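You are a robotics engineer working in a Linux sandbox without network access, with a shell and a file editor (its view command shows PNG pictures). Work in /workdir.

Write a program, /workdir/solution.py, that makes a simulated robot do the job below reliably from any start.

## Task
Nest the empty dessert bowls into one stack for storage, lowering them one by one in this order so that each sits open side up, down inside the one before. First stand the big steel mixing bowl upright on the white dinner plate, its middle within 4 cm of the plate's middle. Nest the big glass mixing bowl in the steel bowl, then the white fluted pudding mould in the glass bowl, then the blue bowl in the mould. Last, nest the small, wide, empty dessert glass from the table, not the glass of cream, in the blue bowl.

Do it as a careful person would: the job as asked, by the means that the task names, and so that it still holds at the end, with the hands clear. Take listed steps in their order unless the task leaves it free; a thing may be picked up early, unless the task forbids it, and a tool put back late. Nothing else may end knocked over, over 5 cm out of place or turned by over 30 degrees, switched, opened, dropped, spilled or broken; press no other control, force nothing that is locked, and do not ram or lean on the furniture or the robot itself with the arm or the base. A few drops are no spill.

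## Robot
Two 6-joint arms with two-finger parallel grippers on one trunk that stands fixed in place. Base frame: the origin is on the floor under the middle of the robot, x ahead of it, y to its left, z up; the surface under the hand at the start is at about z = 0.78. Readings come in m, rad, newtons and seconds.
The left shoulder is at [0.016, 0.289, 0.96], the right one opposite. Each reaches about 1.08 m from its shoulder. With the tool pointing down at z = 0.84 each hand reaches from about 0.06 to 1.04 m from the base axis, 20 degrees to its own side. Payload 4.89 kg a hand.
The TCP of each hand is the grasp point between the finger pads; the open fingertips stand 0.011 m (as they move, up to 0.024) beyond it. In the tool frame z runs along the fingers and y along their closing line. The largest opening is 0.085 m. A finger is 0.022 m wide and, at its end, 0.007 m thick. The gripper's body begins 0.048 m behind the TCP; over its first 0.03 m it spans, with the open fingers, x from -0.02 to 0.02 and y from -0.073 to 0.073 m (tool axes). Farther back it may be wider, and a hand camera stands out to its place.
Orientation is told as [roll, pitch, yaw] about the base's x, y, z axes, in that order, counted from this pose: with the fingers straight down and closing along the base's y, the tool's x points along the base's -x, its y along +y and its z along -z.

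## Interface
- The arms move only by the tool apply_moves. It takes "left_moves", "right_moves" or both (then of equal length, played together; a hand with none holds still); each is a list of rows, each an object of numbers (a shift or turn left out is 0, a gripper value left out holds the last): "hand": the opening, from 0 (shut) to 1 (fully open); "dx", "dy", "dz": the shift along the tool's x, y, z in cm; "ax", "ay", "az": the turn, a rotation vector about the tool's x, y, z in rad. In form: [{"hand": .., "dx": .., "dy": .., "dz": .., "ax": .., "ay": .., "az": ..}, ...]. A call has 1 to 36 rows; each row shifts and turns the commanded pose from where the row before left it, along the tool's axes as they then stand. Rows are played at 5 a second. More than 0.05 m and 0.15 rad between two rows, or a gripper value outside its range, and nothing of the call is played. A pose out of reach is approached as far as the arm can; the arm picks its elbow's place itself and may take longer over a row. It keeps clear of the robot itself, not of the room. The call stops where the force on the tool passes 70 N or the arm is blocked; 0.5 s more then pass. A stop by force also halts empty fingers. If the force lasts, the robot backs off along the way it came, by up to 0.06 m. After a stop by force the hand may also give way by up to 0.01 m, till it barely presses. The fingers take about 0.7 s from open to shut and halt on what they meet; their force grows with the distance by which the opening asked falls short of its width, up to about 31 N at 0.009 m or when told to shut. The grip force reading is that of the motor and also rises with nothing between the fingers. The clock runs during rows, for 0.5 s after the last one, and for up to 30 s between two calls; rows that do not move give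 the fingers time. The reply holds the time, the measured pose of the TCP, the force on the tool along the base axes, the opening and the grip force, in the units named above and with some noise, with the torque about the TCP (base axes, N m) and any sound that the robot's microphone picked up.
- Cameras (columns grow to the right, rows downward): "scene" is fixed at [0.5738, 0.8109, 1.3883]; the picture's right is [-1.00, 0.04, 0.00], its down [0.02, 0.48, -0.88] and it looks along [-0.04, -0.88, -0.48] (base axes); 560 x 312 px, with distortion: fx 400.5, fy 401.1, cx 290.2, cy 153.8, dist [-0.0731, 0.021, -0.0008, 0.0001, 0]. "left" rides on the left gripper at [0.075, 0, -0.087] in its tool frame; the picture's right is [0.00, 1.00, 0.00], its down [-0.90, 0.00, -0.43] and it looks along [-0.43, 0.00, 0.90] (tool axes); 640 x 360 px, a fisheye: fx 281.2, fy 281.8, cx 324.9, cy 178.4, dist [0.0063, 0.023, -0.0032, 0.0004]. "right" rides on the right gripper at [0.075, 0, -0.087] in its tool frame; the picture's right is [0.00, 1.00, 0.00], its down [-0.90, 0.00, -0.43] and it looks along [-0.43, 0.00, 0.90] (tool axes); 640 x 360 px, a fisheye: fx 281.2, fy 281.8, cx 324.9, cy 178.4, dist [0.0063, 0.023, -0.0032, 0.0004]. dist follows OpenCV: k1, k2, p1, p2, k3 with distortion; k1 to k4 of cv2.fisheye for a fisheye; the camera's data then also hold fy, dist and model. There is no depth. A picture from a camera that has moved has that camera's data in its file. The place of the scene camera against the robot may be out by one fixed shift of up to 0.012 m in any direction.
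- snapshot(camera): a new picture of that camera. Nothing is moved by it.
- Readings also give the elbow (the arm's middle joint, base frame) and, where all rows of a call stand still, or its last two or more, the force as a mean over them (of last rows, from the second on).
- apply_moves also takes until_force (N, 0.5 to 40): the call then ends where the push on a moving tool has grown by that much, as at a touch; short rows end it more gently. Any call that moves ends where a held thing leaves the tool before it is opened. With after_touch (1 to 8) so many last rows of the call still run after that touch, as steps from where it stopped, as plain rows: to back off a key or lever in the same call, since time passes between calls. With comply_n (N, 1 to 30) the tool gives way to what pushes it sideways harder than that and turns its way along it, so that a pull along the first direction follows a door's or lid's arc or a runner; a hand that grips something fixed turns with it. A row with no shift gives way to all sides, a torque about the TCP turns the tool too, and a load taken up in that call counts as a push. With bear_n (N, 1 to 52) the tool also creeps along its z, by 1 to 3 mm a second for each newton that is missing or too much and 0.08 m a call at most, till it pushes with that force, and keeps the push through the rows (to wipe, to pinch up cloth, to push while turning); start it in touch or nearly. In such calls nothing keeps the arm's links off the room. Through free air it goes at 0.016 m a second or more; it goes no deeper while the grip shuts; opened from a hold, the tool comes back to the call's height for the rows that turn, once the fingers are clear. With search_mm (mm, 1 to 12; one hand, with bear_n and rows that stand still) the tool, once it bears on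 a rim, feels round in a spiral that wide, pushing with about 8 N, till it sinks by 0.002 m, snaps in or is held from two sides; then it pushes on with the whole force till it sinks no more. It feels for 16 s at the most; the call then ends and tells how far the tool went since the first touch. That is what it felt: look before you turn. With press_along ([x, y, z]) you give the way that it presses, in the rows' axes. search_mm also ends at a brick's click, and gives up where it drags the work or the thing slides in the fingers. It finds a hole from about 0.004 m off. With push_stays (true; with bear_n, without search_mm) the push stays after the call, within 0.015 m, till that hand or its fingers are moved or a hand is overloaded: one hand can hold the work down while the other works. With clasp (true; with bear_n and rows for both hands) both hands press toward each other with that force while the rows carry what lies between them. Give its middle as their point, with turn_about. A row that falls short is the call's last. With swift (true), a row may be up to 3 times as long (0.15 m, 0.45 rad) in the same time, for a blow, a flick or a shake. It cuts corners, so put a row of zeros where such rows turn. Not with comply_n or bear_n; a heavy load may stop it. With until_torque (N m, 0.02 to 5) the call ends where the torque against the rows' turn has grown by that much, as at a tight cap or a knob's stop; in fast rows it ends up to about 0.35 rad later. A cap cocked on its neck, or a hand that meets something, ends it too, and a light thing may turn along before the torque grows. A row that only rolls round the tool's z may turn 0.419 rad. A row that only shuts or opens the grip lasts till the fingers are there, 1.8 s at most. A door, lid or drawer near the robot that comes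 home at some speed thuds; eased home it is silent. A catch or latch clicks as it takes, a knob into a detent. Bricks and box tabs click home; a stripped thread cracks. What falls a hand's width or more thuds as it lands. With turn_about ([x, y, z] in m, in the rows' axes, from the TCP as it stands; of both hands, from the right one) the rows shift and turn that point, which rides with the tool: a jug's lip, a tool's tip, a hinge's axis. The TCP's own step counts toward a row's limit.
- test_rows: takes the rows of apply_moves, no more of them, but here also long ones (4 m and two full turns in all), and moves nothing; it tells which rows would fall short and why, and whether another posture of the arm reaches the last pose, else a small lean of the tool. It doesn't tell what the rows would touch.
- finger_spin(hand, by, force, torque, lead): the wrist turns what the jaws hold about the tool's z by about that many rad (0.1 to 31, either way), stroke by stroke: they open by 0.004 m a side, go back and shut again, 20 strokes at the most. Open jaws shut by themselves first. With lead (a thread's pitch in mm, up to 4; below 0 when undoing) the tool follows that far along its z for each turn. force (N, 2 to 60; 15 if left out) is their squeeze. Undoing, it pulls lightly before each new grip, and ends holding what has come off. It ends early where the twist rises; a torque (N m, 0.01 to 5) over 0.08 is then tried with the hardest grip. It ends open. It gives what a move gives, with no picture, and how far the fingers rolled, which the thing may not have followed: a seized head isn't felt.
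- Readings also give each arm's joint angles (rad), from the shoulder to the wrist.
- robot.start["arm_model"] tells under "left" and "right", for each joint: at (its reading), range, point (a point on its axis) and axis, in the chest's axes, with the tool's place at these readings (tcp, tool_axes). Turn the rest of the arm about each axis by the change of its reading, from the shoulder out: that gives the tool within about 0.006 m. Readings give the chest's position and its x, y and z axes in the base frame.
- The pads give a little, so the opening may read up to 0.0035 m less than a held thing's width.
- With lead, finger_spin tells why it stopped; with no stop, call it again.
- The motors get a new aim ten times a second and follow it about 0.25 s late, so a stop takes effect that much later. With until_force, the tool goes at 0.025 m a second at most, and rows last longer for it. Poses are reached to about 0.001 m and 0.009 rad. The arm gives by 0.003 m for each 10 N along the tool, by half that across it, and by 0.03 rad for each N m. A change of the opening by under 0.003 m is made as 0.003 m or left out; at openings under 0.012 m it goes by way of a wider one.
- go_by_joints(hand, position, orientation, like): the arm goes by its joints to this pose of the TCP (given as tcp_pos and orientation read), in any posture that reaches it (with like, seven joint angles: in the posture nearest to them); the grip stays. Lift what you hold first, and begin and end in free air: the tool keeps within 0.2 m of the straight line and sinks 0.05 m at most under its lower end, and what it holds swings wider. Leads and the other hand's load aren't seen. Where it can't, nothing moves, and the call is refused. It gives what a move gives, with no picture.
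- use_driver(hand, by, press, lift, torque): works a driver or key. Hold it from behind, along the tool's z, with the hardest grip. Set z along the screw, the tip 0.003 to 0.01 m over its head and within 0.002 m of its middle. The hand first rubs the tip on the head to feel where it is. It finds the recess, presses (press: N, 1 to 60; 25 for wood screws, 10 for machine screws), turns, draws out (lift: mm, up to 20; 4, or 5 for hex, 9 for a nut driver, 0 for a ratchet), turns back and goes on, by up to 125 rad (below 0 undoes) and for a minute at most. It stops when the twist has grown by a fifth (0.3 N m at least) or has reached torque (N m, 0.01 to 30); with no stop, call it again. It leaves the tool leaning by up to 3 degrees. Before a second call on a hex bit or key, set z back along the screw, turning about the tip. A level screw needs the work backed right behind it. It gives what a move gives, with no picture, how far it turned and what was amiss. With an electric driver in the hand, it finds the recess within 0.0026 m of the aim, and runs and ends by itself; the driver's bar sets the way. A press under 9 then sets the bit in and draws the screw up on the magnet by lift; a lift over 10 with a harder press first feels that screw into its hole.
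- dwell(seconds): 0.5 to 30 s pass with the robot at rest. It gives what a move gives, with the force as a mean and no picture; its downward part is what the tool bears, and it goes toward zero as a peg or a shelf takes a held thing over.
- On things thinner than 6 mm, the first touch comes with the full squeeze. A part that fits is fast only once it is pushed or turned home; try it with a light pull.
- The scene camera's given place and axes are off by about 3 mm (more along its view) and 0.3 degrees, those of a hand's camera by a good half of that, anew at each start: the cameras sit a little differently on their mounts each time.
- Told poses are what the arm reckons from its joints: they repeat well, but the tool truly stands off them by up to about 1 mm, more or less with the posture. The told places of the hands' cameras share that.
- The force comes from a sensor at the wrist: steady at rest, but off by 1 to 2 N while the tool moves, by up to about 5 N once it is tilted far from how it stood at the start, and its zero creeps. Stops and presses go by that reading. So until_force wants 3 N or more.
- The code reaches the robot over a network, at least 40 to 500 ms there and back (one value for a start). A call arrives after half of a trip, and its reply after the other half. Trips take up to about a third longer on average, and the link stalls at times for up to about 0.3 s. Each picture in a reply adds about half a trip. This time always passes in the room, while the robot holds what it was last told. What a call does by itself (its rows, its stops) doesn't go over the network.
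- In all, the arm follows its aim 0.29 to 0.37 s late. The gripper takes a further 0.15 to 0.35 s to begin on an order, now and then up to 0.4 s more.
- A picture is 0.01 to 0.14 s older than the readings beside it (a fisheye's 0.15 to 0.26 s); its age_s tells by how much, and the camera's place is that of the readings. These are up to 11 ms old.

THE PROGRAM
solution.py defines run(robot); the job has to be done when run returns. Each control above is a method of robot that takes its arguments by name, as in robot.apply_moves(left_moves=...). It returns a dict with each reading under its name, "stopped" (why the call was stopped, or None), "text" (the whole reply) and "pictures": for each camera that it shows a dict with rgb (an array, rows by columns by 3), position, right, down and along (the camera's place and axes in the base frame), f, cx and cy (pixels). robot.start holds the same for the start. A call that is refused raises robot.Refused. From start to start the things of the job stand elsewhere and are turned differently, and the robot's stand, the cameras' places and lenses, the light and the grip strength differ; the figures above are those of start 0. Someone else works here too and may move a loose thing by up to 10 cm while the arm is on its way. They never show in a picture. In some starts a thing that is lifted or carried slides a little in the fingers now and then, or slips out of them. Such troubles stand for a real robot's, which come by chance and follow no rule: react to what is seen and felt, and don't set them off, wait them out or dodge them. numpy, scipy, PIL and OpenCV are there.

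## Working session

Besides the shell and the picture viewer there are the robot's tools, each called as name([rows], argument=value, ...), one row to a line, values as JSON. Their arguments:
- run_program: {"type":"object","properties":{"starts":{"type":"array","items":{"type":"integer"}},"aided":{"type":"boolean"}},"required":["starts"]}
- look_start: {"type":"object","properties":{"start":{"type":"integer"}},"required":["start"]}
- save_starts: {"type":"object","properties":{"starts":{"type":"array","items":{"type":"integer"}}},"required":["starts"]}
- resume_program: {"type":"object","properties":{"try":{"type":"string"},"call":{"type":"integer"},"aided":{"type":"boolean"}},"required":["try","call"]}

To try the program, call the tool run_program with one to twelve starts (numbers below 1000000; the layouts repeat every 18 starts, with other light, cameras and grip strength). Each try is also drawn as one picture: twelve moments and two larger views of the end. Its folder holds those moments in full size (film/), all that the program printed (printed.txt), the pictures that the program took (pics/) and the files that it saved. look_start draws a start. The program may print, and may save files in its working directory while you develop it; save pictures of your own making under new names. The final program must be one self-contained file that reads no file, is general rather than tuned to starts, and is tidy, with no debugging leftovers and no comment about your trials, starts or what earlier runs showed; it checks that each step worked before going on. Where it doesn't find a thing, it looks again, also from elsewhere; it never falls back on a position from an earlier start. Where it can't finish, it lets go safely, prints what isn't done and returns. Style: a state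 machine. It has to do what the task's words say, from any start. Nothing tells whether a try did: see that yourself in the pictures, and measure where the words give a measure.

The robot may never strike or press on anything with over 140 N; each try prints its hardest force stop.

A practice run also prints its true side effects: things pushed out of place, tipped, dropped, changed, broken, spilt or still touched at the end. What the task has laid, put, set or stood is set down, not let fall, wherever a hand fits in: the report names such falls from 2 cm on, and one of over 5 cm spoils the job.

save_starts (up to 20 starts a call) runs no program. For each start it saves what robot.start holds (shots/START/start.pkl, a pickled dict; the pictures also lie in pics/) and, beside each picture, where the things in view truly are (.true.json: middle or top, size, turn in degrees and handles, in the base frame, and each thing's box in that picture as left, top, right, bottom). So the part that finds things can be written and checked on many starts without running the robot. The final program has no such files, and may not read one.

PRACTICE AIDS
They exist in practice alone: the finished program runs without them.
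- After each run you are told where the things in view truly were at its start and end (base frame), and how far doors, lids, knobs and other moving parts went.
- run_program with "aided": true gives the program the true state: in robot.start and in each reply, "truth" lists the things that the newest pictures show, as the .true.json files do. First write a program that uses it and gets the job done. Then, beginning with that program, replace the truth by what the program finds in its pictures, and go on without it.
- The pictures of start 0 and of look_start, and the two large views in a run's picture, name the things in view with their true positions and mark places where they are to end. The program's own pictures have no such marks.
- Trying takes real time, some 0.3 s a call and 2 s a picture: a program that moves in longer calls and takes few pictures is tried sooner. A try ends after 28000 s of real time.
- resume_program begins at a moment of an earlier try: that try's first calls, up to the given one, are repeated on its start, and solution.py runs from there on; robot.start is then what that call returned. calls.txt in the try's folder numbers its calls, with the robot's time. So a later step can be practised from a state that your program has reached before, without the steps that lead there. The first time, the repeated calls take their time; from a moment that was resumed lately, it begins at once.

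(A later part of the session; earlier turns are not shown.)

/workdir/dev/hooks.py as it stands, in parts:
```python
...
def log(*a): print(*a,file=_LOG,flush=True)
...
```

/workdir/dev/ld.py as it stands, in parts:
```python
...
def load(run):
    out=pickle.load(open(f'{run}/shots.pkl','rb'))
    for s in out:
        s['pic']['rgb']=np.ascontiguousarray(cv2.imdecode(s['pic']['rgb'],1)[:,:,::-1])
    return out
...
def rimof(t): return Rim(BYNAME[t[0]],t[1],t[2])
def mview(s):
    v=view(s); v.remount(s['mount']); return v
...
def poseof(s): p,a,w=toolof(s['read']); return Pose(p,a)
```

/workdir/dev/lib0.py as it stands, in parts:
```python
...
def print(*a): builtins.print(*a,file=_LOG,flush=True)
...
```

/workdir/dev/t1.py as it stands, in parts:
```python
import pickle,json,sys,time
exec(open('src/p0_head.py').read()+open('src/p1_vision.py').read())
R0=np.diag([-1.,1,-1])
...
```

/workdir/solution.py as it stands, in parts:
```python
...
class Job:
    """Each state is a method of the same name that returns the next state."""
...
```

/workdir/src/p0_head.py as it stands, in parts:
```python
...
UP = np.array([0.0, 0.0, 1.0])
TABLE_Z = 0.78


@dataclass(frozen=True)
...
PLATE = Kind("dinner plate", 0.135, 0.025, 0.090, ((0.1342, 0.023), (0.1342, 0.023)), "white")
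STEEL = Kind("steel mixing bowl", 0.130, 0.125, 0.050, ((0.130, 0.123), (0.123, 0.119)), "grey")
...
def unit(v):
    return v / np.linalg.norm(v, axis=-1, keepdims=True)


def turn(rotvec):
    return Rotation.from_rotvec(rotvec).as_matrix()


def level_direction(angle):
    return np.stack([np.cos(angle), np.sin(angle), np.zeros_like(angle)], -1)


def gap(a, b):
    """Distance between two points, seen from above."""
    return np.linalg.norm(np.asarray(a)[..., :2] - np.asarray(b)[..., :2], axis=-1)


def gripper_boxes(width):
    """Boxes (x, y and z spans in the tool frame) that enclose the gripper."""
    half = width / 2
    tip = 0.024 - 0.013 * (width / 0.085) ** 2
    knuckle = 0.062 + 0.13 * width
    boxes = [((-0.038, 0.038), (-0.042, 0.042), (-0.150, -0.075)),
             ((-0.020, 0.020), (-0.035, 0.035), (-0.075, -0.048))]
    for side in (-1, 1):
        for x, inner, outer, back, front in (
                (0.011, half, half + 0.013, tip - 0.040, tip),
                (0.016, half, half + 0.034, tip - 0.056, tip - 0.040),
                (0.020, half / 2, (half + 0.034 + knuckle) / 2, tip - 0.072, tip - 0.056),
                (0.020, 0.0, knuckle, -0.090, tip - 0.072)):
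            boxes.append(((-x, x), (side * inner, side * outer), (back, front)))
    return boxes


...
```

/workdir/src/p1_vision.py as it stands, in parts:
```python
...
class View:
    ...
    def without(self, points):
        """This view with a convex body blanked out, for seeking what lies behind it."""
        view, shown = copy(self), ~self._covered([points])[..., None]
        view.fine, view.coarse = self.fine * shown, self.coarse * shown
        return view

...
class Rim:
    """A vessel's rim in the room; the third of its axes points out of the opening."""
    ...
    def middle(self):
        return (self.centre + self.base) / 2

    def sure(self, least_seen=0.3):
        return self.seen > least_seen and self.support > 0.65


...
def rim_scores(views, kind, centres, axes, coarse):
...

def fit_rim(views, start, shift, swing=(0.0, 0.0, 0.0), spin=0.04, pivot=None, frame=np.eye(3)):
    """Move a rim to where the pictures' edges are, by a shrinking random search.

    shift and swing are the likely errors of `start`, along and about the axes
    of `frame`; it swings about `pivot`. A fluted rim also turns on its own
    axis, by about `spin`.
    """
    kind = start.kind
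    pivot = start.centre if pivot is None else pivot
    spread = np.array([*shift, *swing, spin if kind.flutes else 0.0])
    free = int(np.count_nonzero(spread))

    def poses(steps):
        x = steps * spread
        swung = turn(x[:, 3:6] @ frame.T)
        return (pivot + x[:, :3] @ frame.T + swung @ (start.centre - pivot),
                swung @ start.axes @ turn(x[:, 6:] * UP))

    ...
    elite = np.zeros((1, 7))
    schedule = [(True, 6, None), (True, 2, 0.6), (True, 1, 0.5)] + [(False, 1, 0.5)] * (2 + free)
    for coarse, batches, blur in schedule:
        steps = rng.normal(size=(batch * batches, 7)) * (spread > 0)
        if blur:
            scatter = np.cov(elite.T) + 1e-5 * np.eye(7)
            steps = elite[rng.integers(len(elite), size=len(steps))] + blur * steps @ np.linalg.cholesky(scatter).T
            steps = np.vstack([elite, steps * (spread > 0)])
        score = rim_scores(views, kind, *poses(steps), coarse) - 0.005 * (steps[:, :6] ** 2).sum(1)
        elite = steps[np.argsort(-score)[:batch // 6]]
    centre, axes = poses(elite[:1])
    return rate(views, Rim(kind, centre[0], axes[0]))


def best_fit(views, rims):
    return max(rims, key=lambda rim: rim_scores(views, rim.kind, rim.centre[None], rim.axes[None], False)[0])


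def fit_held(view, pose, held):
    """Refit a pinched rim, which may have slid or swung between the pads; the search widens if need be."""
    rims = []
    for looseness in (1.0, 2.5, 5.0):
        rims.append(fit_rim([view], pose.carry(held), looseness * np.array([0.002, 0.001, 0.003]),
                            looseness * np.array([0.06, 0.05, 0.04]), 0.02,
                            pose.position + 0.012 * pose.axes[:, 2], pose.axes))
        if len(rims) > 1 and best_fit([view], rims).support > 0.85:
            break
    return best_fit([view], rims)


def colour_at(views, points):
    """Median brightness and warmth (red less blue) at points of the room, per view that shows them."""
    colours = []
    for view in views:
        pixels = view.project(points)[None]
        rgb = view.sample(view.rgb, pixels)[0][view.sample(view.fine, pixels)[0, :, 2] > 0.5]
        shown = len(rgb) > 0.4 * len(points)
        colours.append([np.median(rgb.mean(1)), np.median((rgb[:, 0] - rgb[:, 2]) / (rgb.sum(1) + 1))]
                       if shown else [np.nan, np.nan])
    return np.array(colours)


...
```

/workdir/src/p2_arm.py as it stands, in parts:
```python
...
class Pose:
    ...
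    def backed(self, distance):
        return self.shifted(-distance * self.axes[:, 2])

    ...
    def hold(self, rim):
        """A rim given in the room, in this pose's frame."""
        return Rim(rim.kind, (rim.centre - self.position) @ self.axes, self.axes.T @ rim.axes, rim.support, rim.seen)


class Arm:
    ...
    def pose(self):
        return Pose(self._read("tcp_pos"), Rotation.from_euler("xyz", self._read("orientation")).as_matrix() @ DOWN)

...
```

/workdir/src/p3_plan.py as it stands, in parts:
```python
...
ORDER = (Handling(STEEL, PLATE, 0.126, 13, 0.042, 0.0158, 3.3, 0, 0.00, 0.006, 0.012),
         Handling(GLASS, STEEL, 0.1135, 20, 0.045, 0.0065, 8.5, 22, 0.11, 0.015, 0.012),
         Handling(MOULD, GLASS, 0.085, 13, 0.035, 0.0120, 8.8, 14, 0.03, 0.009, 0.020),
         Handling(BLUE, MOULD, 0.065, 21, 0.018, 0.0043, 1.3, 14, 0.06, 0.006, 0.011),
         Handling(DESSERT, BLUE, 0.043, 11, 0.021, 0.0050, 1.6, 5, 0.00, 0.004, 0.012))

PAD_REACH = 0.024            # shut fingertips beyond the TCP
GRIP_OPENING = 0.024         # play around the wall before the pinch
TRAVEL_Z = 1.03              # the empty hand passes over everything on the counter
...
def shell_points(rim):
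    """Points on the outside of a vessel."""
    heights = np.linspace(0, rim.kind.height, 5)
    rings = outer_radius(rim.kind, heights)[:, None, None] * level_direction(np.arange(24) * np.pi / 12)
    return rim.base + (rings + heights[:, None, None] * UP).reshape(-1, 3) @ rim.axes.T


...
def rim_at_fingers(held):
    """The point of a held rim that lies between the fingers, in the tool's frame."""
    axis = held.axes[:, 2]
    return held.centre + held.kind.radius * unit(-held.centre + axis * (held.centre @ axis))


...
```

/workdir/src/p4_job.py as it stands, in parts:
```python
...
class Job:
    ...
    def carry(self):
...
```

View /workdir/pics/t5.png

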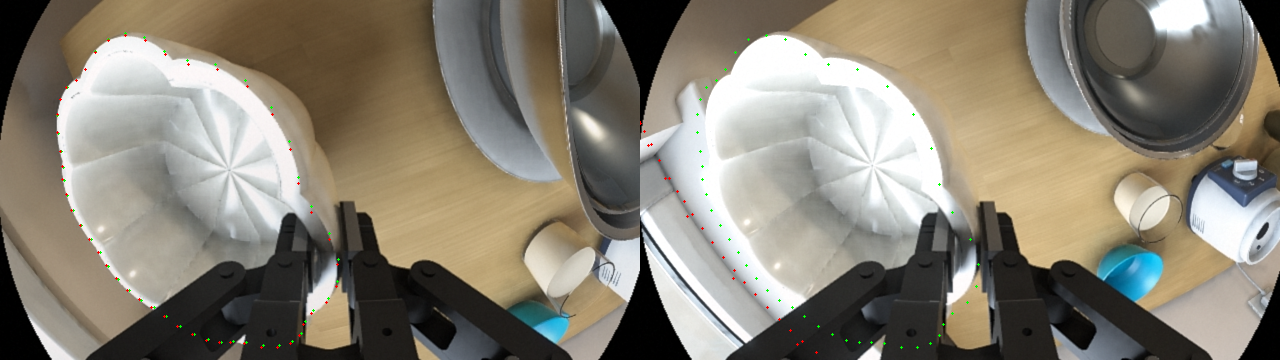

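```bash
cd /workdir && python - <<'EOF'
v=open('src/p1_vision.py').read()
v=v.replace('''spin=0.04, pivot=None, frame=np.eye(3)):''','''spin=0.04, pivot=None, frame=np.eye(3), possible=None):''')
v=v.replace('''    axis, by about `spin`.
''','''    axis, by about `spin`. `possible` tells which of a batch of poses can be.
''')
v=v.replace('''        score = rim_scores(views, kind, *poses(steps), coarse) - 0.005 * (steps[:, :6] ** 2).sum(1)
''','''        batch_poses = poses(steps)
        score = rim_scores(views, kind, *batch_poses, coarse) - 0.005 * (steps[:, :6] ** 2).sum(1)
        if possible:
            score -= ~possible(*batch_poses)
''')
old=v[v.index("def fit_held"):v.index("def colour_at")]
v=v.replace(old,'''def nearest_on_rim(kind, centre, axes, point):
    axis, toward = axes[..., 2], point - centre
    return centre + kind.radius * unit(toward - axis * (toward * axis).sum(-1, keepdims=True))


def fit_held(view, pose, held):
    """Refit a pinched rim, which may have slid or swung between the pads; the search widens if need be."""
    def between_pads(centres, axes):
        _, y, z = ((nearest_on_rim(held.kind, centres, axes, pose.position) - pose.position) @ pose.axes).T
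        return (np.abs(y) < 0.012) & (-0.03 < z) & (z < PAD_REACH)

    rims = []
    for looseness in (1.0, 2.5, 5.0):
        rims.append(fit_rim([view], pose.carry(held), looseness * np.array([0.002, 0.001, 0.003]),
                            looseness * np.array([0.06, 0.05, 0.04]), 0.02,
                            pose.position + 0.012 * pose.axes[:, 2], pose.axes, between_pads))
        if len(rims) > 1 and best_fit([view], rims).support > 0.85:
            break
    return best_fit([view], rims)


''')
open('src/p1_vision.py','w').write(v)
p=open('src/p3_plan.py').read()
p=p.replace('''    axis = held.axes[:, 2]
    return held.centre + held.kind.radius * unit(-held.centre + axis * (held.centre @ axis))
''','''    return nearest_on_rim(held.kind, held.centre, held.axes, np.zeros(3))
''')
p=p.replace("PAD_REACH = 0.024            # shut fingertips beyond the TCP\n","")
open('src/p3_plan.py','w').write(p)
h=open('src/p0_head.py').read()
h=h.replace("TABLE_Z = 0.78\n","TABLE_Z = 0.78\nPAD_REACH = 0.024            # shut fingertips beyond the TCP\n").replace("tip = 0.024 - 0.013","tip = PAD_REACH - 0.013")
open('src/p0_head.py','w').write(h)
EOF
cat > dev/t8.py <<'EOF'
exec(open('/workdir/dev/ld.py').read())
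# held fits: from the logged prior and from the first hold (as if every slide came at once)
from collections import defaultdict
E=defaultdict(list)
for run in sys.argv[1:]:
    S=load(run); 
    for i,s in enumerate(S):
        if not s['held']: continue
        h=rimof(s['held']); t=s['truth'].get(h.kind.name)
        if not t or rim_at_fingers(h)[2]<-0.03: continue
        v=mview(s); p=poseof(s); r=fit_held(v,p,h); e=(r.middle-t['centre'])*1000
        E[h.kind.name].append([*e,r.tilt-t['tilt'],r.support,*rim_at_fingers(p.hold(r))[1:]*1000])
        if np.abs(e).max()>4.5 or abs(r.tilt-t['tilt'])>3.5 or r.support<0.8: print(run,i,s['tag'],np.round(E[h.kind.name][-1],2))
for k,v in E.items(): v=np.array(v); print(k,len(v),'max',np.round(np.abs(v).max(0)[:4],1),'sup',v[:,4].min().round(2),'y,z',v[:,5:].min(0).round(1),v[:,5:].max(0).round(1))
EOF
(python dev/t8.py runs/015_* runs/016_start{18,19,20,21} > /tmp/a.txt & python dev/t8.py runs/016_start{23,24,25,26,28,29,30,32} >/tmp/b.txt; wait; cat /tmp/a.txt /tmp/b.txt)
```

```text
runs/015_start13 40 LIFT dessert [ 4.43 -0.2  -1.34  3.63  0.91 -0.65  9.57]
runs/015_start13 41 PUT_BACK dessert [ 4.59  0.35 -1.14 -2.47  0.95 -0.61  8.63]
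steel mixing bowl 32 max [2.3 2.5 3.8 1. ] sup 0.81 y,z [ -2.3 -21. ] [  0.7 -10. ]
glass mixing bowl 35 max [3.4 2.1 4.4 1.7] sup 0.88 y,z [ -2.9 -25.4] [ 5.  -6.7]
fluted pudding mould 35 max [3.6 3.1 2.1 1.3] sup 0.9 y,z [ -5.3 -14.2] [ 5.8 -7.6]
blue bowl 36 max [1.4 2.9 2.7 1.7] sup 0.95 y,z [-2.6  2.4] [-0.2 13.4]
dessert glass 34 max [4.6 4.1 4.  3.6] sup 0.84 y,z [-1.9  0.9] [ 2.9 11.7]
runs/016_start25 9 LOWER steel m [ -3.39  -1.17   4.17   0.13   0.78  -1.15 -22.86]
runs/016_start25 45 CARRY dessert [-0.65 -0.49  4.61 -0.13  0.88  1.32 -2.51]
runs/016_start26 40 LIFT dessert [ 2.92 -4.66 -2.6   3.92  0.89  1.43  8.23]
runs/016_start28 25 CARRY fluted  [-4.69 -2.11 -2.76 -0.24  0.9   0.83 -8.57]
runs/016_start28 26 ALIGN fluted  [-5.39 -4.46 -4.24 -0.28  0.88 -1.21 -6.48]
runs/016_start28 27 LOWER fluted  [-5.13 -4.93 -4.37 -0.98  0.88 -1.02 -6.68]
runs/016_start30 25 CARRY fluted  [  4.02  -2.79   9.35  -0.99   0.77   5.69 -12.14]
steel mixing bowl 32 max [3.4 2.5 4.3 1. ] sup 0.78 y,z [ -2.3 -22.9] [  1.1 -12.2]
glass mixing bowl 32 max [2.7 2.7 4.3 1.4] sup 0.9 y,z [ -2.9 -24.8] [ 5.5 -6.1]
fluted pudding mould 34 max [5.4 4.9 9.4 1.1] sup 0.77 y,z [ -5.8 -13.9] [ 6.1 -3.4]
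blue bowl 34 max [4.1 3.  3.9 1.4] sup 0.95 y,z [-2.9  1.4] [-0.1 12.8]
dessert glass 38 max [4.3 4.7 4.6 3.9] sup 0.85 y,z [ 0.8 -2.5] [ 3.5 10.6]
```

```bash
cd /workdir && python - <<'EOF'
v=open('src/p1_vision.py').read()
v=v.replace('''    for looseness in (1.0, 2.5, 5.0):
        rims.append(fit_rim([view], pose.carry(held), looseness * np.array([0.002, 0.001, 0.003]),
''','''    for slide, looseness in ((0.0, 1.0), (0.01, 1.0), (0.0, 2.5), (0.01, 5.0)):
        rims.append(fit_rim([view], pose.backed(-slide).carry(held), looseness * np.array([0.002, 0.001, 0.003]),
''').replace("if len(rims) > 1 and best_fit","if len(rims) > 2 and best_fit")
open('src/p1_vision.py','w').write(v)
EOF
(python dev/t8.py runs/015_* runs/016_start{18,19,20,21} > /tmp/a.txt & python dev/t8.py runs/016_start{23,24,25,26,28,29,30,32} >/tmp/b.txt; wait; cat /tmp/a.txt /tmp/b.txt)
```

```text
runs/015_start13 40 LIFT dessert [ 4.43 -0.2  -1.34  3.63  0.91 -0.65  9.57]
runs/015_start13 41 PUT_BACK dessert [ 4.59  0.35 -1.14 -2.47  0.95 -0.61  8.63]
runs/015_start9 55 LOWER dessert [ 2.32 -3.39 -4.25 -4.76  0.92  2.01 15.16]
steel mixing bowl 32 max [2.3 2.6 3.8 1. ] sup 0.8 y,z [ -2.3 -21. ] [ 0.7 -9.7]
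glass mixing bowl 35 max [3.4 2.1 4.4 1.7] sup 0.88 y,z [ -2.9 -25.4] [ 5.  -6.7]
fluted pudding mould 35 max [3.6 3.1 2.1 1.3] sup 0.9 y,z [ -5.3 -14.2] [ 5.8 -7.6]
blue bowl 36 max [1.4 2.9 2.7 1.7] sup 0.95 y,z [-2.6  2.4] [-0.2 13.4]
dessert glass 34 max [4.6 4.1 4.3 4.8] sup 0.84 y,z [-1.9  0.9] [ 2.9 15.2]
runs/016_start23 16 ALIGN glass m [  0.6   -0.87  -6.17  -1.8    0.93   3.38 -12.26]
runs/016_start25 9 LOWER steel m [ -3.39  -1.17   4.17   0.13   0.78  -1.15 -22.86]
runs/016_start25 45 CARRY dessert [-0.65 -0.49  4.61 -0.13  0.88  1.32 -2.51]
runs/016_start26 40 LIFT dessert [ 2.92 -4.66 -2.6   3.92  0.89  1.43  8.23]
runs/016_start26 48 LOWER dessert [ 2.6  -5.11 -4.59 -4.63  0.89  1.51 12.3 ]
runs/016_start28 25 CARRY fluted  [-4.69 -2.11 -2.76 -0.24  0.9   0.83 -8.57]
runs/016_start28 26 ALIGN fluted  [-5.39 -4.46 -4.24 -0.28  0.88 -1.21 -6.48]
runs/016_start28 27 LOWER fluted  [-5.13 -4.93 -4.37 -0.98  0.88 -1.02 -6.68]
runs/016_start29 16 ALIGN glass m [ -0.41  -1.09  -5.55  -1.42   0.93   3.43 -11.05]
steel mixing bowl 32 max [3.4 2.5 4.3 1.3] sup 0.78 y,z [ -2.3 -22.9] [  1.1 -11.1]
glass mixing bowl 32 max [2.7 2.6 6.2 2.2] sup 0.9 y,z [ -2.9 -24.8] [ 5.5 -3.4]
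fluted pudding mould 34 max [5.4 4.9 4.4 1.1] sup 0.88 y,z [ -5.8 -13.9] [ 6.1 -2.8]
blue bowl 34 max [4.1 3.  3.8 1.4] sup 0.95 y,z [-2.9  1.4] [-0.1 13.9]
dessert glass 38 max [4.4 5.1 4.6 4.6] sup 0.85 y,z [ 0.8 -2.5] [ 3.5 12.3]
```

```bash
cd /workdir && python - <<'EOF'
v=open('src/p1_vision.py').read()
old=v[v.index("def best_fit"):v.index("def nearest_on_rim")]
v=v.replace(old,'''def best_fit(views, rims):
    """The best of several fits of one rim; the first, as the likeliest, has a small lead."""
    scores = rim_scores(views, rims[0].kind, np.array([r.centre for r in rims]), np.array([r.axes for r in rims]), False)
    scores[0] += 0.02
    return rims[int(np.argmax(scores))]


''')
open('src/p1_vision.py','w').write(v)
EOF
(python dev/t8.py runs/015_* runs/016_start{18,19,20,21} > /tmp/a.txt & python dev/t8.py runs/016_start{23,24,25,26,28,29,30,32} >/tmp/b.txt; wait; cat /tmp/a.txt /tmp/b.txt); grep -h -A3 "^== INSPECT glass" runs/016_start19/log.txt | head -3;  grep -h "fit_ #19" runs/016_start19/log.txt
```

```text
runs/015_start13 41 PUT_BACK dessert [ 4.59  0.35 -1.14 -2.47  0.95 -0.61  8.63]
steel mixing bowl 32 max [2.5 2.6 3.8 0.8] sup 0.8 y,z [ -2.3 -21.2] [  0.6 -11. ]
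glass mixing bowl 35 max [3.4 2.5 3.1 1.7] sup 0.88 y,z [ -2.9 -24.1] [ 5.  -6.7]
fluted pudding mould 35 max [3.6 2.6 2.1 1. ] sup 0.9 y,z [ -5.2 -14.4] [ 5.8 -8.9]
blue bowl 36 max [2.  2.2 3.3 1.5] sup 0.95 y,z [-3.2  1.3] [-0.3 14. ]
dessert glass 34 max [4.6 3.6 3.6 2.7] sup 0.84 y,z [-1.7  1. ] [3.  8.6]
runs/016_start23 16 ALIGN glass m [  0.6   -0.87  -6.17  -1.8    0.93   3.38 -12.26]
runs/016_start25 9 LOWER steel m [ -3.39  -1.17   4.17   0.13   0.78  -1.15 -22.86]
runs/016_start25 32 LIFT blue bo [-2.69 -2.5   5.56  0.67  0.95 -2.97  9.95]
runs/016_start28 27 LOWER fluted  [-5.13 -4.93 -4.37 -0.98  0.88 -1.02 -6.68]
steel mixing bowl 32 max [3.4 1.5 4.3 0.7] sup 0.78 y,z [ -2.3 -22.9] [  0.1 -13.6]
glass mixing bowl 32 max [2.6 3.1 6.2 2.2] sup 0.9 y,z [ -3.2 -23.5] [ 5.5 -6.8]
fluted pudding mould 34 max [5.1 4.9 4.4 1.1] sup 0.88 y,z [ -5.8 -13.8] [ 6.1 -3.4]
blue bowl 34 max [3.4 2.5 5.6 1.2] sup 0.95 y,z [-3.   3.1] [-0.2 12.6]
dessert glass 38 max [3.  3.  4.5 2.2] sup 0.84 y,z [ 0.9 -2.3] [ 3.3 11.3]
== INSPECT glass m
  59 t114.9 [501 -105 1031] [5 2 45] F[-0.4 0.0 -0.7] w25.2 g0 
  60 t117.9 [569 -2 1069] [0 -0 -0] F[-0.7 -0.3 -0.5] w85.2 g0 
    fit_ #19 steel m [563 -166 913] tilt 0.6 sup 0.98 seen 0.89 | err [-0.3 0.3 1.7] true tilt 0
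    fit_ #19 glass m [566 -170 905] tilt 15.4 sup 0.90 seen 0.95 | err [1.6 -3.2 1.9] true tilt 15
    fit_ #19 glass m [558 -162 901] tilt 6.5 sup 0.92 seen 0.95 | err [-0.5 0.5 -3.3] true tilt 15
```

```bash
cd /workdir && cat > dev/t9.py <<'EOF'
exec(open('/workdir/dev/ld.py').read())
from collections import defaultdict
E=defaultdict(list); SH=float(sys.argv[1])
for run in sys.argv[2:]:
    S=load(run); I=[i for i,s in enumerate(S) if s['tag'].startswith('INSP')]
    for i in I[1::2]:
        s=S[i]; n=[k for k,h in enumerate(ORDER) if h.kind.name.startswith(s['tag'][8:])][0]; h=ORDER[n]; kind=h.kind
        P={p[0]:rimof(p) for p in s['places']}; t=s['truth'].get(kind.name)
        if not t or not n: continue
        V=[mview(S[i-1]),mview(s)]
        st=fit_rim(V,P[STEEL.name],(0.004,0.004,0)); last=P[kind.name]; last.centre=last.centre+(st.centre-P[STEEL.name].centre)
        seat=np.array([*st.middle[:2],TABLE_Z+sum(x.seat for x in ORDER[:n+1])])
        level=Rim(kind, seat + kind.height * UP, turn(np.arctan2(last.axes[1, 0], last.axes[0, 0]) * UP))
        R=[fit_rim(V,x,(SH,SH,0.002),(0.08,0.08,0),0.08,seat+h.pivot*UP) for x in (last,level)]
        r=best_fit(V,R); e=(r.middle-t['centre'])*1000
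        E[kind.name].append([*e,r.tilt-t['tilt'],r.support])
        if abs(r.tilt-t['tilt'])>3.5 or np.abs(e).max()>6: print(run,i,s['tag'],t['tilt'],[round(x.tilt) for x in R],np.round(E[kind.name][-1],1))
for k,v in E.items(): v=np.array(v); print(k,len(v),'rms',np.round(np.sqrt((v**2).mean(0))[:4],1),'max',np.round(np.abs(v).max(0)[:4],1),'sup',v[:,4].min().round(2))
EOF
(python dev/t9.py 0.005 runs/01[56]_* > /tmp/a.txt & python dev/t9.py 0.0025 runs/01[56]_* >/tmp/b.txt; wait; cat /tmp/a.txt /tmp/b.txt)
```

```text
runs/015_start13 19 INSPECT glass m 12 [12, 11] [-1.2  1.4  6.   0.4  0.9]
runs/015_start13 21 INSPECT glass m 3 [6, 3] [-1.7  2.4  8.2  3.1  1. ]
runs/015_start15 19 INSPECT glass m 10 [13, 7] [-4.3  0.   6.4  2.6  0.9]
runs/015_start15 21 INSPECT glass m 3 [5, 3] [4.  5.7 6.5 2.4 0.9]
runs/016_start18 21 INSPECT glass m 3 [6, 1] [-3.1  1.6  7.   3.1  0.9]
runs/016_start19 21 INSPECT glass m 3 [7, 4] [-2.5  0.3  6.   3.8  0.9]
runs/016_start21 47 INSPECT dessert 6 [1, 1] [ 0.3  0.3  2.6 -4.7  1. ]
runs/016_start26 21 INSPECT glass m 3 [4, 1] [-2.4  0.7  7.7  1.   1. ]
runs/016_start28 21 INSPECT glass m 3 [5, 3] [-0.6  2.7  7.4  2.3  0.9]
runs/016_start32 23 INSPECT glass m 3 [5, 3] [-1.   0.   6.4  2.4  0.9]
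glass mixing bowl 32 rms [2.6 2.2 4.9 2.1] max [5.7 5.7 8.2 3.8] sup 0.85
fluted pudding mould 16 rms [0.7 0.9 1.3 0.5] max [1.5 1.4 3.2 1.2] sup 0.99
blue bowl 16 rms [0.8 0.9 1.7 0.4] max [2.2 2.  3.8 0.8] sup 0.96
dessert glass 16 rms [0.9 0.7 3.5 1.5] max [1.7 1.3 5.6 4.7] sup 0.94
runs/015_start13 19 INSPECT glass m 12 [12, 11] [-1.1  1.5  6.2  0.5  0.9]
runs/015_start13 21 INSPECT glass m 3 [6, 3] [-1.7  2.3  8.3  3.   1. ]
runs/015_start15 19 INSPECT glass m 10 [13, 7] [-4.3  0.1  6.2  2.8  0.9]
runs/015_start15 21 INSPECT glass m 3 [8, 2] [-6.5 -2.1  7.1  4.8  0.8]
runs/015_start9 24 INSPECT glass m 18 [14, 13] [ 1.1 -0.  -3.7 -3.5  0.9]
runs/016_start18 19 INSPECT glass m 10 [14, 8] [-5.3 -0.3  6.   3.6  0.9]
runs/016_start18 21 INSPECT glass m 3 [4, 1] [-3.   0.8  7.2  0.6  0.9]
runs/016_start26 19 INSPECT glass m 10 [13, 7] [-4.8 -0.2  7.8  3.3  0.9]
runs/016_start26 21 INSPECT glass m 3 [5, 1] [-2.   1.   8.2  1.5  0.9]
runs/016_start28 21 INSPECT glass m 3 [5, 1] [-0.7  2.8  7.3  2.3  0.9]
runs/016_start32 23 INSPECT glass m 3 [5, 4] [-0.8 -0.2  6.2  2.1  0.9]
glass mixing bowl 32 rms [2.6 1.6 5.1 2.2] max [6.5 3.2 8.3 4.8] sup 0.84
fluted pudding mould 16 rms [0.7 0.8 1.2 0.5] max [1.4 1.5 2.4 1.4] sup 0.99
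blue bowl 16 rms [0.8 0.9 1.7 0.5] max [1.8 1.8 3.8 1.3] sup 0.96
dessert glass 16 rms [0.8 1.  3.2 1. ] max [1.5 1.7 5.8 2. ] sup 0.94
```

```bash
cd /workdir && cat > dev/ex8.py <<'EOF'
_done=set()
def _once(k):
    if k in _done: return False
    _done.add(k); return True
_carry=Job.carry
def carry(self):
    n=self.nested
    shift={0:(0.05,-0.05,0),1:(-0.06,0.05,0),2:(0.0,0.09,0),3:(0.025,0.01,0),4:(0.07,-0.06,0)}[n]
    if _once(('shift',n)):
        log('##### stack misplaced',shift)
        for k in self.stack: self.places[k]=replace(self.places[k],centre=self.places[k].centre+shift)
    return _carry(self)
Job.carry=carry
_insp=Job.inspect
def inspect(self):
    global PLATE_OFFSET
    PLATE_OFFSET=-1 if _once('regrip') else 0.025
    return _insp(self)
Job.inspect=inspect
EOF
cat src/p*.py dev/hooks.py dev/ex8.py > solution.py
```

```text
(no output)
```

run_program(starts=[1,10], aided=true)

```text
start 1: the program ran to its end; ended at 375 s after 207 calls; force stops 0; side effects: none; picture: runs/017_start1/film.png
truly, at the start (base frame, m): steel mixing bowl middle [0.55, 0.14, 0.842], turned -90.0 degrees; dinner plate middle [0.57, -0.17, 0.792], turned -90.0 degrees; glass mixing bowl middle [0.828, -0.471, 0.83], turned -160.0 degrees; steel bowl top [0.55, 0.14, 0.784], turned -90.0 degrees; fluted pudding mould middle [0.503, -0.504, 0.82], turned -167.0 degrees; glass bowl top [0.828, -0.471, 0.786], turned -160.0 degrees; blue bowl middle [1.016, -0.235, 0.811], turned 172.0 degrees; mould top [0.503, -0.504, 0.785], turned -167.0 degrees; dessert glass middle [0.72, -0.03, 0.811], turned -90.0 degrees
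truly, at the end (base frame, m): steel mixing bowl middle [0.566, -0.168, 0.849], turned -94.0 degrees; dinner plate middle [0.57, -0.17, 0.792], turned -90.0 degrees; glass mixing bowl middle [0.566, -0.167, 0.851], turned -170.0 degrees; steel bowl top [0.566, -0.168, 0.79], turned -94.0 degrees; fluted pudding mould middle [0.566, -0.166, 0.85], turned -161.0 degrees; glass bowl top [0.564, -0.165, 0.806], turned -170.0 degrees; blue bowl middle [0.565, -0.168, 0.845], turned -176.0 degrees; mould top [0.566, -0.163, 0.815], turned -161.0 degrees; dessert glass middle [0.73, -0.006, 0.811], turned -93.0 degrees; blue bowl top [0.565, -0.166, 0.819], turned -176.0 degrees; blender speed dial middle [0.807, 0.009, 0.857], turned to 0.0 degrees (shut 0.0, open 135.0); pulse button middle [0.813, 0.004, 0.818], slid to -0.0 (shut 0.0, open 0.003); blender base middle [0.895, 0.009, 0.857], turned -90.0 degrees; teaspoon middle [0.792, 0.224, 0.834], turned -75.0 degrees; small black cup middle [0.798, 0.195, 0.808], turned -90.0 degrees; drinking glass middle [0.808, -0.191, 0.826], turned -90.0 degrees
truly, parts that move: blender speed dial turns from 0 (shut) to 135 (open) degrees: 0 at the start, 0 to 0 on the way, 0 at the end; pulse button slides from 0 (shut) to 3 (open) mm: -0 at the start, -0 to -0 on the way, -0 at the end; jug safety pin slides from 0 (shut) to 5 (open) mm: -0 at the start, -0 to -0 on the way, -0 at the end
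Not done: the steel mixing bowl was not found again. Not in the stack: dessert glass.

start 10: the program ran to its end; ended at 502 s after 255 calls; force stops 0; side effects: none; picture: runs/017_start10/film.png
truly, at the start (base frame, m): steel mixing bowl middle [0.461, 0.217, 0.842], turned 87.0 degrees; dinner plate middle [0.47, -0.12, 0.792], turned -90.0 degrees; glass mixing bowl middle [0.781, -0.392, 0.83], turned 1.0 degrees; steel bowl top [0.461, 0.217, 0.784], turned 87.0 degrees; fluted pudding mould middle [0.473, -0.398, 0.82], turned 154.0 degrees; glass bowl top [0.781, -0.392, 0.786], turned 1.0 degrees; blue bowl middle [0.858, -0.173, 0.811], turned -90.0 degrees; mould top [0.473, -0.398, 0.785], turned 154.0 degrees; dessert glass middle [0.62, 0.02, 0.811], turned -90.0 degrees; blue bowl top [0.858, -0.173, 0.784], turned -90.0 degrees; blender speed dial middle [0.707, 0.059, 0.857], turned to 0.0 degrees (shut 0.0, open 135.0); pulse button middle [0.713, 0.054, 0.818], slid to -0.0 (shut 0.0, open 0.003); blender base middle [0.795, 0.059, 0.857], turned -90.0 degrees; drinking glass middle [0.708, -0.141, 0.826], turned -90.0 degrees; teaspoon middle [0.692, 0.274, 0.834], turned -75.0 degrees; small black cup middle [0.698, 0.245, 0.808], turned -90.0 degrees
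truly, at the end (base frame, m): steel mixing bowl middle [0.474, -0.124, 0.849], turned 114.0 degrees; dinner plate middle [0.47, -0.12, 0.792], turned -90.0 degrees; glass mixing bowl middle [0.473, -0.124, 0.851], turned -3.0 degrees; steel bowl top [0.474, -0.124, 0.79], turned 114.0 degrees; fluted pudding mould middle [0.473, -0.125, 0.85], turned 171.0 degrees; glass bowl top [0.471, -0.123, 0.806], turned -3.0 degrees; blue bowl middle [0.474, -0.125, 0.845], turned -53.0 degrees; mould top [0.47, -0.126, 0.814], turned 171.0 degrees; dessert glass middle [0.632, 0.044, 0.811], turned -91.0 degrees; blue bowl top [0.472, -0.126, 0.819], turned -53.0 degrees; blender speed dial middle [0.707, 0.059, 0.857], turned to 0.0 degrees (shut 0.0, open 135.0); pulse button middle [0.713, 0.054, 0.818], slid to -0.0 (shut 0.0, open 0.003); blender base middle [0.795, 0.059, 0.857], turned -90.0 degrees; teaspoon middle [0.692, 0.274, 0.834], turned -75.0 degrees; small black cup middle [0.698, 0.245, 0.808], turned -90.0 degrees; drinking glass middle [0.708, -0.141, 0.826], turned -90.0 degrees
truly, parts that move: blender speed dial turns from 0 (shut) to 135 (open) degrees: 0 at the start, 0 to 0 on the way, 0 at the end; pulse button slides from 0 (shut) to 3 (open) mm: -0 at the start, -0 to -0 on the way, -0 at the end; jug safety pin slides from 0 (shut) to 5 (open) mm: -0 at the start, -0 to -0 on the way, -0 at the end
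Not done: the steel mixing bowl was not found again. Not in the stack: dessert glass.
```

```bash
cd /workdir && python dev/dig.py runs/017_* | sed 's/F<#2[0-9] desse[^>]*>/F/; s/ e\[[-0-9, ]*\])/)/g' | cut -c1-420;  awk '/== CARRY dess/{p=1} p' runs/017_start1/log.txt | cut -c1-120 | head -34; python - <<'EOF'
exec(open('/workdir/dev/ld.py').read())
S=load('runs/017_start1'); ims=[s['pic']['rgb'][:,:,::-1] for s in S if s['tag']=='SEEK_STACK dessert'][:2]+[s['pic']['rgb'][:,:,::-1] for s in S if s['tag'] in('SEEK_STACK steel m','SEEK_STACK fluted ')][:2]
cv2.imwrite('pics/t5.png',np.vstack([np.hstack(ims[:2]),np.hstack(ims[2:4])]))
EOF
```

```text
## runs/017_start1 Not done: the steel mixing bowl was not found again. Not in the stack: dessert glass.
steel: F b250<#5 steel e[-60, -57, 0] t0.0/0 s0.03><#5 steel sup0.03 seen0.64> F b250 Li w16.1 C(b250 z984)<#10 dinne e[50, -47, 0] t0.0/0 s0.03><#10 dinne sup0.03 seen0.33> SEEK_STACK C(b250 z1120) Lo T899 I(t0/0)(t0/0) b252 Li w14.8 C(b250 z945) Lo T894 I(t0/0)(t0/0)
glass: F b140 Li aside w5.2 C(b142 z1077)<#28 steel e[-55, 51, -1] t0.1/0 s0.18><#28 steel sup0.18 seen0.80> SEEK_STACK C(b132 z1120) Lo T930 I(t13/13)(t11/13) LEVEL I(t6/3)(t6/3)
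flute: F b58 Li aside w11.7 C(b60 z1049)<#41 steel e[2, 87, -1] t0.1/0 s0.06><#41 steel sup0.06 seen0.31> SEEK_STACK C(b60 z1120) Lo T912 F@144[3.3, 5.1, 0.2] I(t10/5)(t5/5)
blue : F b230 Li w4.7 C(b244 z1008)<#52 steel e[18, 2, -1] t0.1/0 s0.69><#52 steel sup0.69 seen0.33> Lo T907 I(t3/5)(t4/5)
desse: F b100 Li aside w3.9 C(b102 z1013)<#60 steel e[71 -57 -1] t0.1/0 s0.14><#60 steel sup0.14 seen0.57> SEEK_STACK GIVE_UP PUT_BACK T857
  end: steel(-4,2,849 t0) glass(-4,3,851 t3) flute(-4,4,850 t5) blue (-5,2,845 t5) desse(160,163,812 t1)
## runs/017_start10 Not done: the steel mixing bowl was not found again. Not in the stack: dessert glass.
steel: F b250 Li w14.8 C(b270 z983)<#8 dinne e[47, -62, 0] t0.0/0 s0.21><#8 dinne sup0.21 seen0.36> SEEK_STACK C(b280 z1120) Lo T895 I(t1/0)(t1/0) b150 Li w13.6 C(b150 z945) Lo T894 I(t1/0)(t1/0)
glass: F b140 Li w5.2 PUT_BACK T914 F b140 Li w5.2 C(b140 z1085)<#30 steel e[-52, 48, -1] t0.6/0 s0.30><#30 steel sup0.30 seen0.84> SEEK_STACK C(b140 z1120) Lo T929 F@114[-1.0, 0.9, 6.1] I(t14/14)(t11/14) LEVEL I(t7/3)(t6/3) LEVEL I(t7/3)(t6/3) LEVEL I(t6/2)(t6/2)
flute: F<#43 desse e[-12, -7, 0] t0.0/0 s0.24> b19 Li w11.6 C(b38 z1049)<#47 steel e[3, 91, -1] t0.6/0 s0.06><#47 steel sup0.06 seen0.31> SEEK_STACK C(b38 z1120) Lo T909 I(t10/3)(t3/3)
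blue : F b230 Li w4.9 C(b264 z1020)<#58 steel e[21, 10, -1] t0.6/0 s0.79> Lo<#59 steel e[22, 3, -1] t0.6/0 s0.81> F@196[-5.1, 0.2, 2.1] T930 F@197[-5.5, -1.0, 0.5] Lo<#60 steel e[20, 2, -1] t0.6/0 s0.84> T945 Lo<#61 steel e[19, 2, -1] t0.6/0 s0.75> T935 Lo<#62 steel e[21, 2, -1] t0.6/0 s0.78> T940 Lo<#63 steel e[18, 1, -1] t0.6/0 s0.88> T934 Lo T903 I(t7/4)(t4/4)
desse: F b90 Li aside w5.2 C(b92 z1013)<#71 steel e[65 -66 -1] t0.6/0 s0.08><#71 steel sup0.08 seen0.57> SEEK_STACK GIVE_UP PUT_BACK T849
  end: steel(4,-4,849 t0) glass(3,-4,851 t4) flute(3,-5,850 t4) blue (4,-5,845 t4) desse(162,163,812 t1)
== CARRY dessert
    plan_carry (np.float64(102.0), '[723 36 1013]', '[628 -187 1013]') 0.2s
  189 t338.4 [722 37 1012] [-11 0 10] F[0.9 -0.3 -1.3] w3.9 g29 
    fit_ #59 dessert [730 -6 1006] tilt 2.3 sup 0.93 seen 0.53 | err [2.2 -2.2 -1.9] true tilt 1
    firm True swing 2.3 at [-0.2 2.2 7.2]
  191 t341.8 [628 -186 1013] [-8 2 12] F[-0.1 -0.2 -1.8] w3.9 g29 
== ALIGN dessert
    fit_ #60 dessert [637 -229 1004] tilt 1.2 sup 0.84 seen 0.54 | err [1.7 -2.6 -3.3] true tilt 4
    fit_ #60 steel m [637 -225 910] tilt 0.1 sup 0.14 seen 0.57 | err [70.8 -57.0 -1.3] true tilt 0
== SEEK_STACK dessert
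  193 t346.4 [669 -381 1120] [-10 2 11] F[0.3 0.2 -1.3] w3.9 g29 
    fit_ #61 dessert [680 -425 1111] tilt 1.4 sup 0.95 seen 0.54 | err [3.9 -3.5 -4.2] true tilt 2
    find_upright None 0.1s
  195 t349.4 [685 -459 1121] [-9 2 10] F[-0.1 -0.3 -1.9] w3.9 g29 
    fit_ #62 dessert [694 -503 1111] tilt 0.3 sup 0.95 seen 0.53 | err [2.3 -3.1 -4.4] true tilt 4
    find_upright None 0.2s
  197 t353.0 [653 -303 1120] [-9 2 10] F[0.2 0.0 -1.0] w3.9 g28 
    fit_ #63 dessert [660 -347 1107] tilt 1.8 sup 0.91 seen 0.57 | err [1.2 -2.1 -2.9] true tilt 3
    find_upright None 0.1s
== GIVE_UP dessert
== PUT_BACK dessert
  199 t357.4 [699 21 1119] [-10 1 10] F[0.6 -0.5 -1.4] w3.6 g29 
  200 t360.9 [724 37 904] [-10 1 10] F[0.4 -0.5 -1.2] w3.6 g29 
  201 t364.1 [723 37 857] [-10 1 10] F[0.5 -0.1 -0.8] w3.6 g28 row 13 (right hand): TOUCH by as much as was asked; the c
    fit_ #64 dessert [731 -7 842] tilt 1.2 sup 0.90 seen 0.57 | err [0.0 0.3 -1.2] true tilt 1
  203 t366.0 [724 37 858] [-10 1 10] F[0.3 0.1 -0.1] w12.7 g0 
  204 t367.7 [725 31 859] [-10 1 10] F[0.0 0.6 -0.8] w24.7 g0 
  205 t370.0 [724 37 891] [-10 1 10] F[0.6 -0.2 -0.4] w24.7 g0 
  206 t373.2 [723 64 1031] [-10 1 10] F[0.5 -0.2 -0.6] w24.7 g0 
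  207 t375.3 [674 44 1121] [-10 1 10] F[0.8 -0.4 -0.2] w24.7 g0 
```

View /workdir/pics/t5.png

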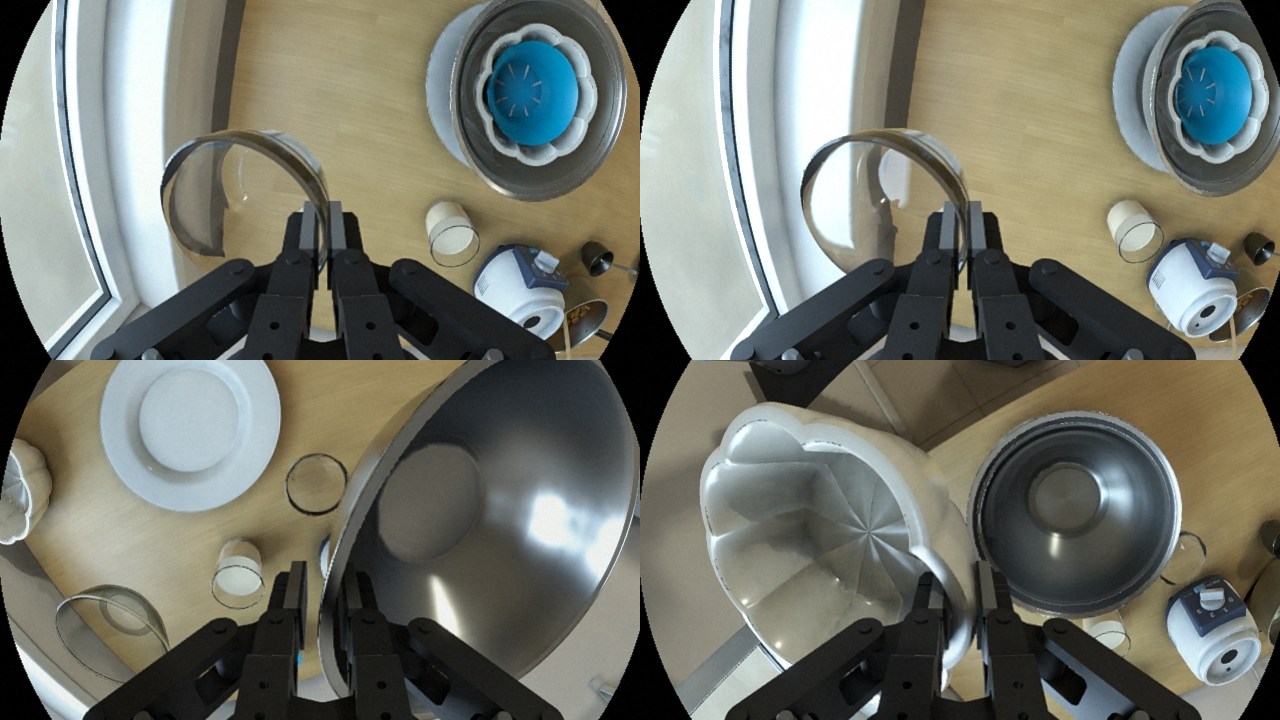

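```bash
cd /workdir && cat > dev/t10.py <<'EOF'
exec(open('/workdir/dev/ld.py').read())
from collections import defaultdict
E=defaultdict(Counter); rng=np.random.default_rng(1); worst=defaultdict(list)
for run in sys.argv[1:]:
    S=load(run)
    for i,s in enumerate(S):
        if not s['tag'].startswith(('ALIGN','LOWER')): continue
        P={p[0]:rimof(p) for p in s['places']}; h=rimof(s['held']); k=PLATE if h.kind==STEEL else STEEL
        t=s['truth'].get(k.name)
        if not t: continue
        v=mview(s); p=poseof(s); r=fit_held(v,p,h)
        if h.kind.colour!='clear': v=v.without(shell_points(r))
        for d in (0,0.012,0.02,0.035,0.07):
            g=replace(P[k.name],centre=P[k.name].centre+d*level_direction(rng.uniform(0,6.3)))
            R=[fit_rim([v],g,(x,x,0)) for x in (0.004,0.015)]
            for name,f in (('old',R[0]),('wide',best_fit([v],R))):
                e=gap(f.middle,t['centre'])
                o='unseen' if f.seen<0.15 and not f.sure(0.12) else 'lost' if not f.sure(0.12) else 'right' if e<0.006 else 'WRONG'
                E[name,d][o]+=1
                if name=='wide' and o in('right','WRONG'): worst[o].append(round(f.support,2))
                if d==0 and o!='right': print(run,i,s['tag'],name,o,round(e*1000),round(f.support,2),round(f.seen,2))
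for k in sorted(E): print(k,dict(E[k]))
print('right',sorted(worst['right'])[:12],'wrong',sorted(worst['WRONG']))
EOF
(python dev/t10.py runs/015_* runs/016_start{18,19,20,21} > /tmp/a.txt & python dev/t10.py runs/016_start{23,24,25,26,28,29,30,32} >/tmp/b.txt; wait; cat /tmp/a.txt /tmp/b.txt)
```

```text
('old', 0) {'right': 85}
('old', 0.012) {'right': 79, 'WRONG': 6}
('old', 0.02) {'lost': 16, 'WRONG': 66, 'right': 3}
('old', 0.035) {'lost': 73, 'WRONG': 11, 'unseen': 1}
('old', 0.07) {'lost': 74, 'unseen': 10, 'WRONG': 1}
('wide', 0) {'right': 85}
('wide', 0.012) {'right': 84, 'WRONG': 1}
('wide', 0.02) {'right': 82, 'WRONG': 3}
('wide', 0.035) {'right': 79, 'WRONG': 6}
('wide', 0.07) {'lost': 65, 'WRONG': 13, 'right': 4, 'unseen': 3}
right [0.84, 0.86, 0.86, 0.86, 0.86, 0.86, 0.86, 0.86, 0.86, 0.86, 0.86, 0.86] wrong [0.67, 0.69, 0.7, 0.74, 0.75, 0.75, 0.78, 0.78, 0.79, 0.8, 0.8, 0.82, 0.83, 0.84, 0.85, 0.86, 0.86, 0.86, 0.88, 0.88, 0.89, 0.9, 0.91]
('old', 0) {'right': 80}
('old', 0.012) {'right': 75, 'WRONG': 5}
('old', 0.02) {'lost': 27, 'WRONG': 49, 'right': 4}
('old', 0.035) {'lost': 73, 'WRONG': 7}
('old', 0.07) {'lost': 69, 'unseen': 10, 'WRONG': 1}
('wide', 0) {'right': 80}
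('wide', 0.012) {'right': 80}
('wide', 0.02) {'right': 80}
('wide', 0.035) {'right': 74, 'WRONG': 6}
('wide', 0.07) {'lost': 61, 'WRONG': 11, 'right': 5, 'unseen': 3}
right [0.8, 0.86, 0.86, 0.86, 0.86, 0.86, 0.86, 0.86, 0.86, 0.86, 0.87, 0.87] wrong [0.68, 0.68, 0.69, 0.71, 0.73, 0.77, 0.79, 0.79, 0.79, 0.79, 0.82, 0.82, 0.82, 0.83, 0.86, 0.89, 0.9]
```

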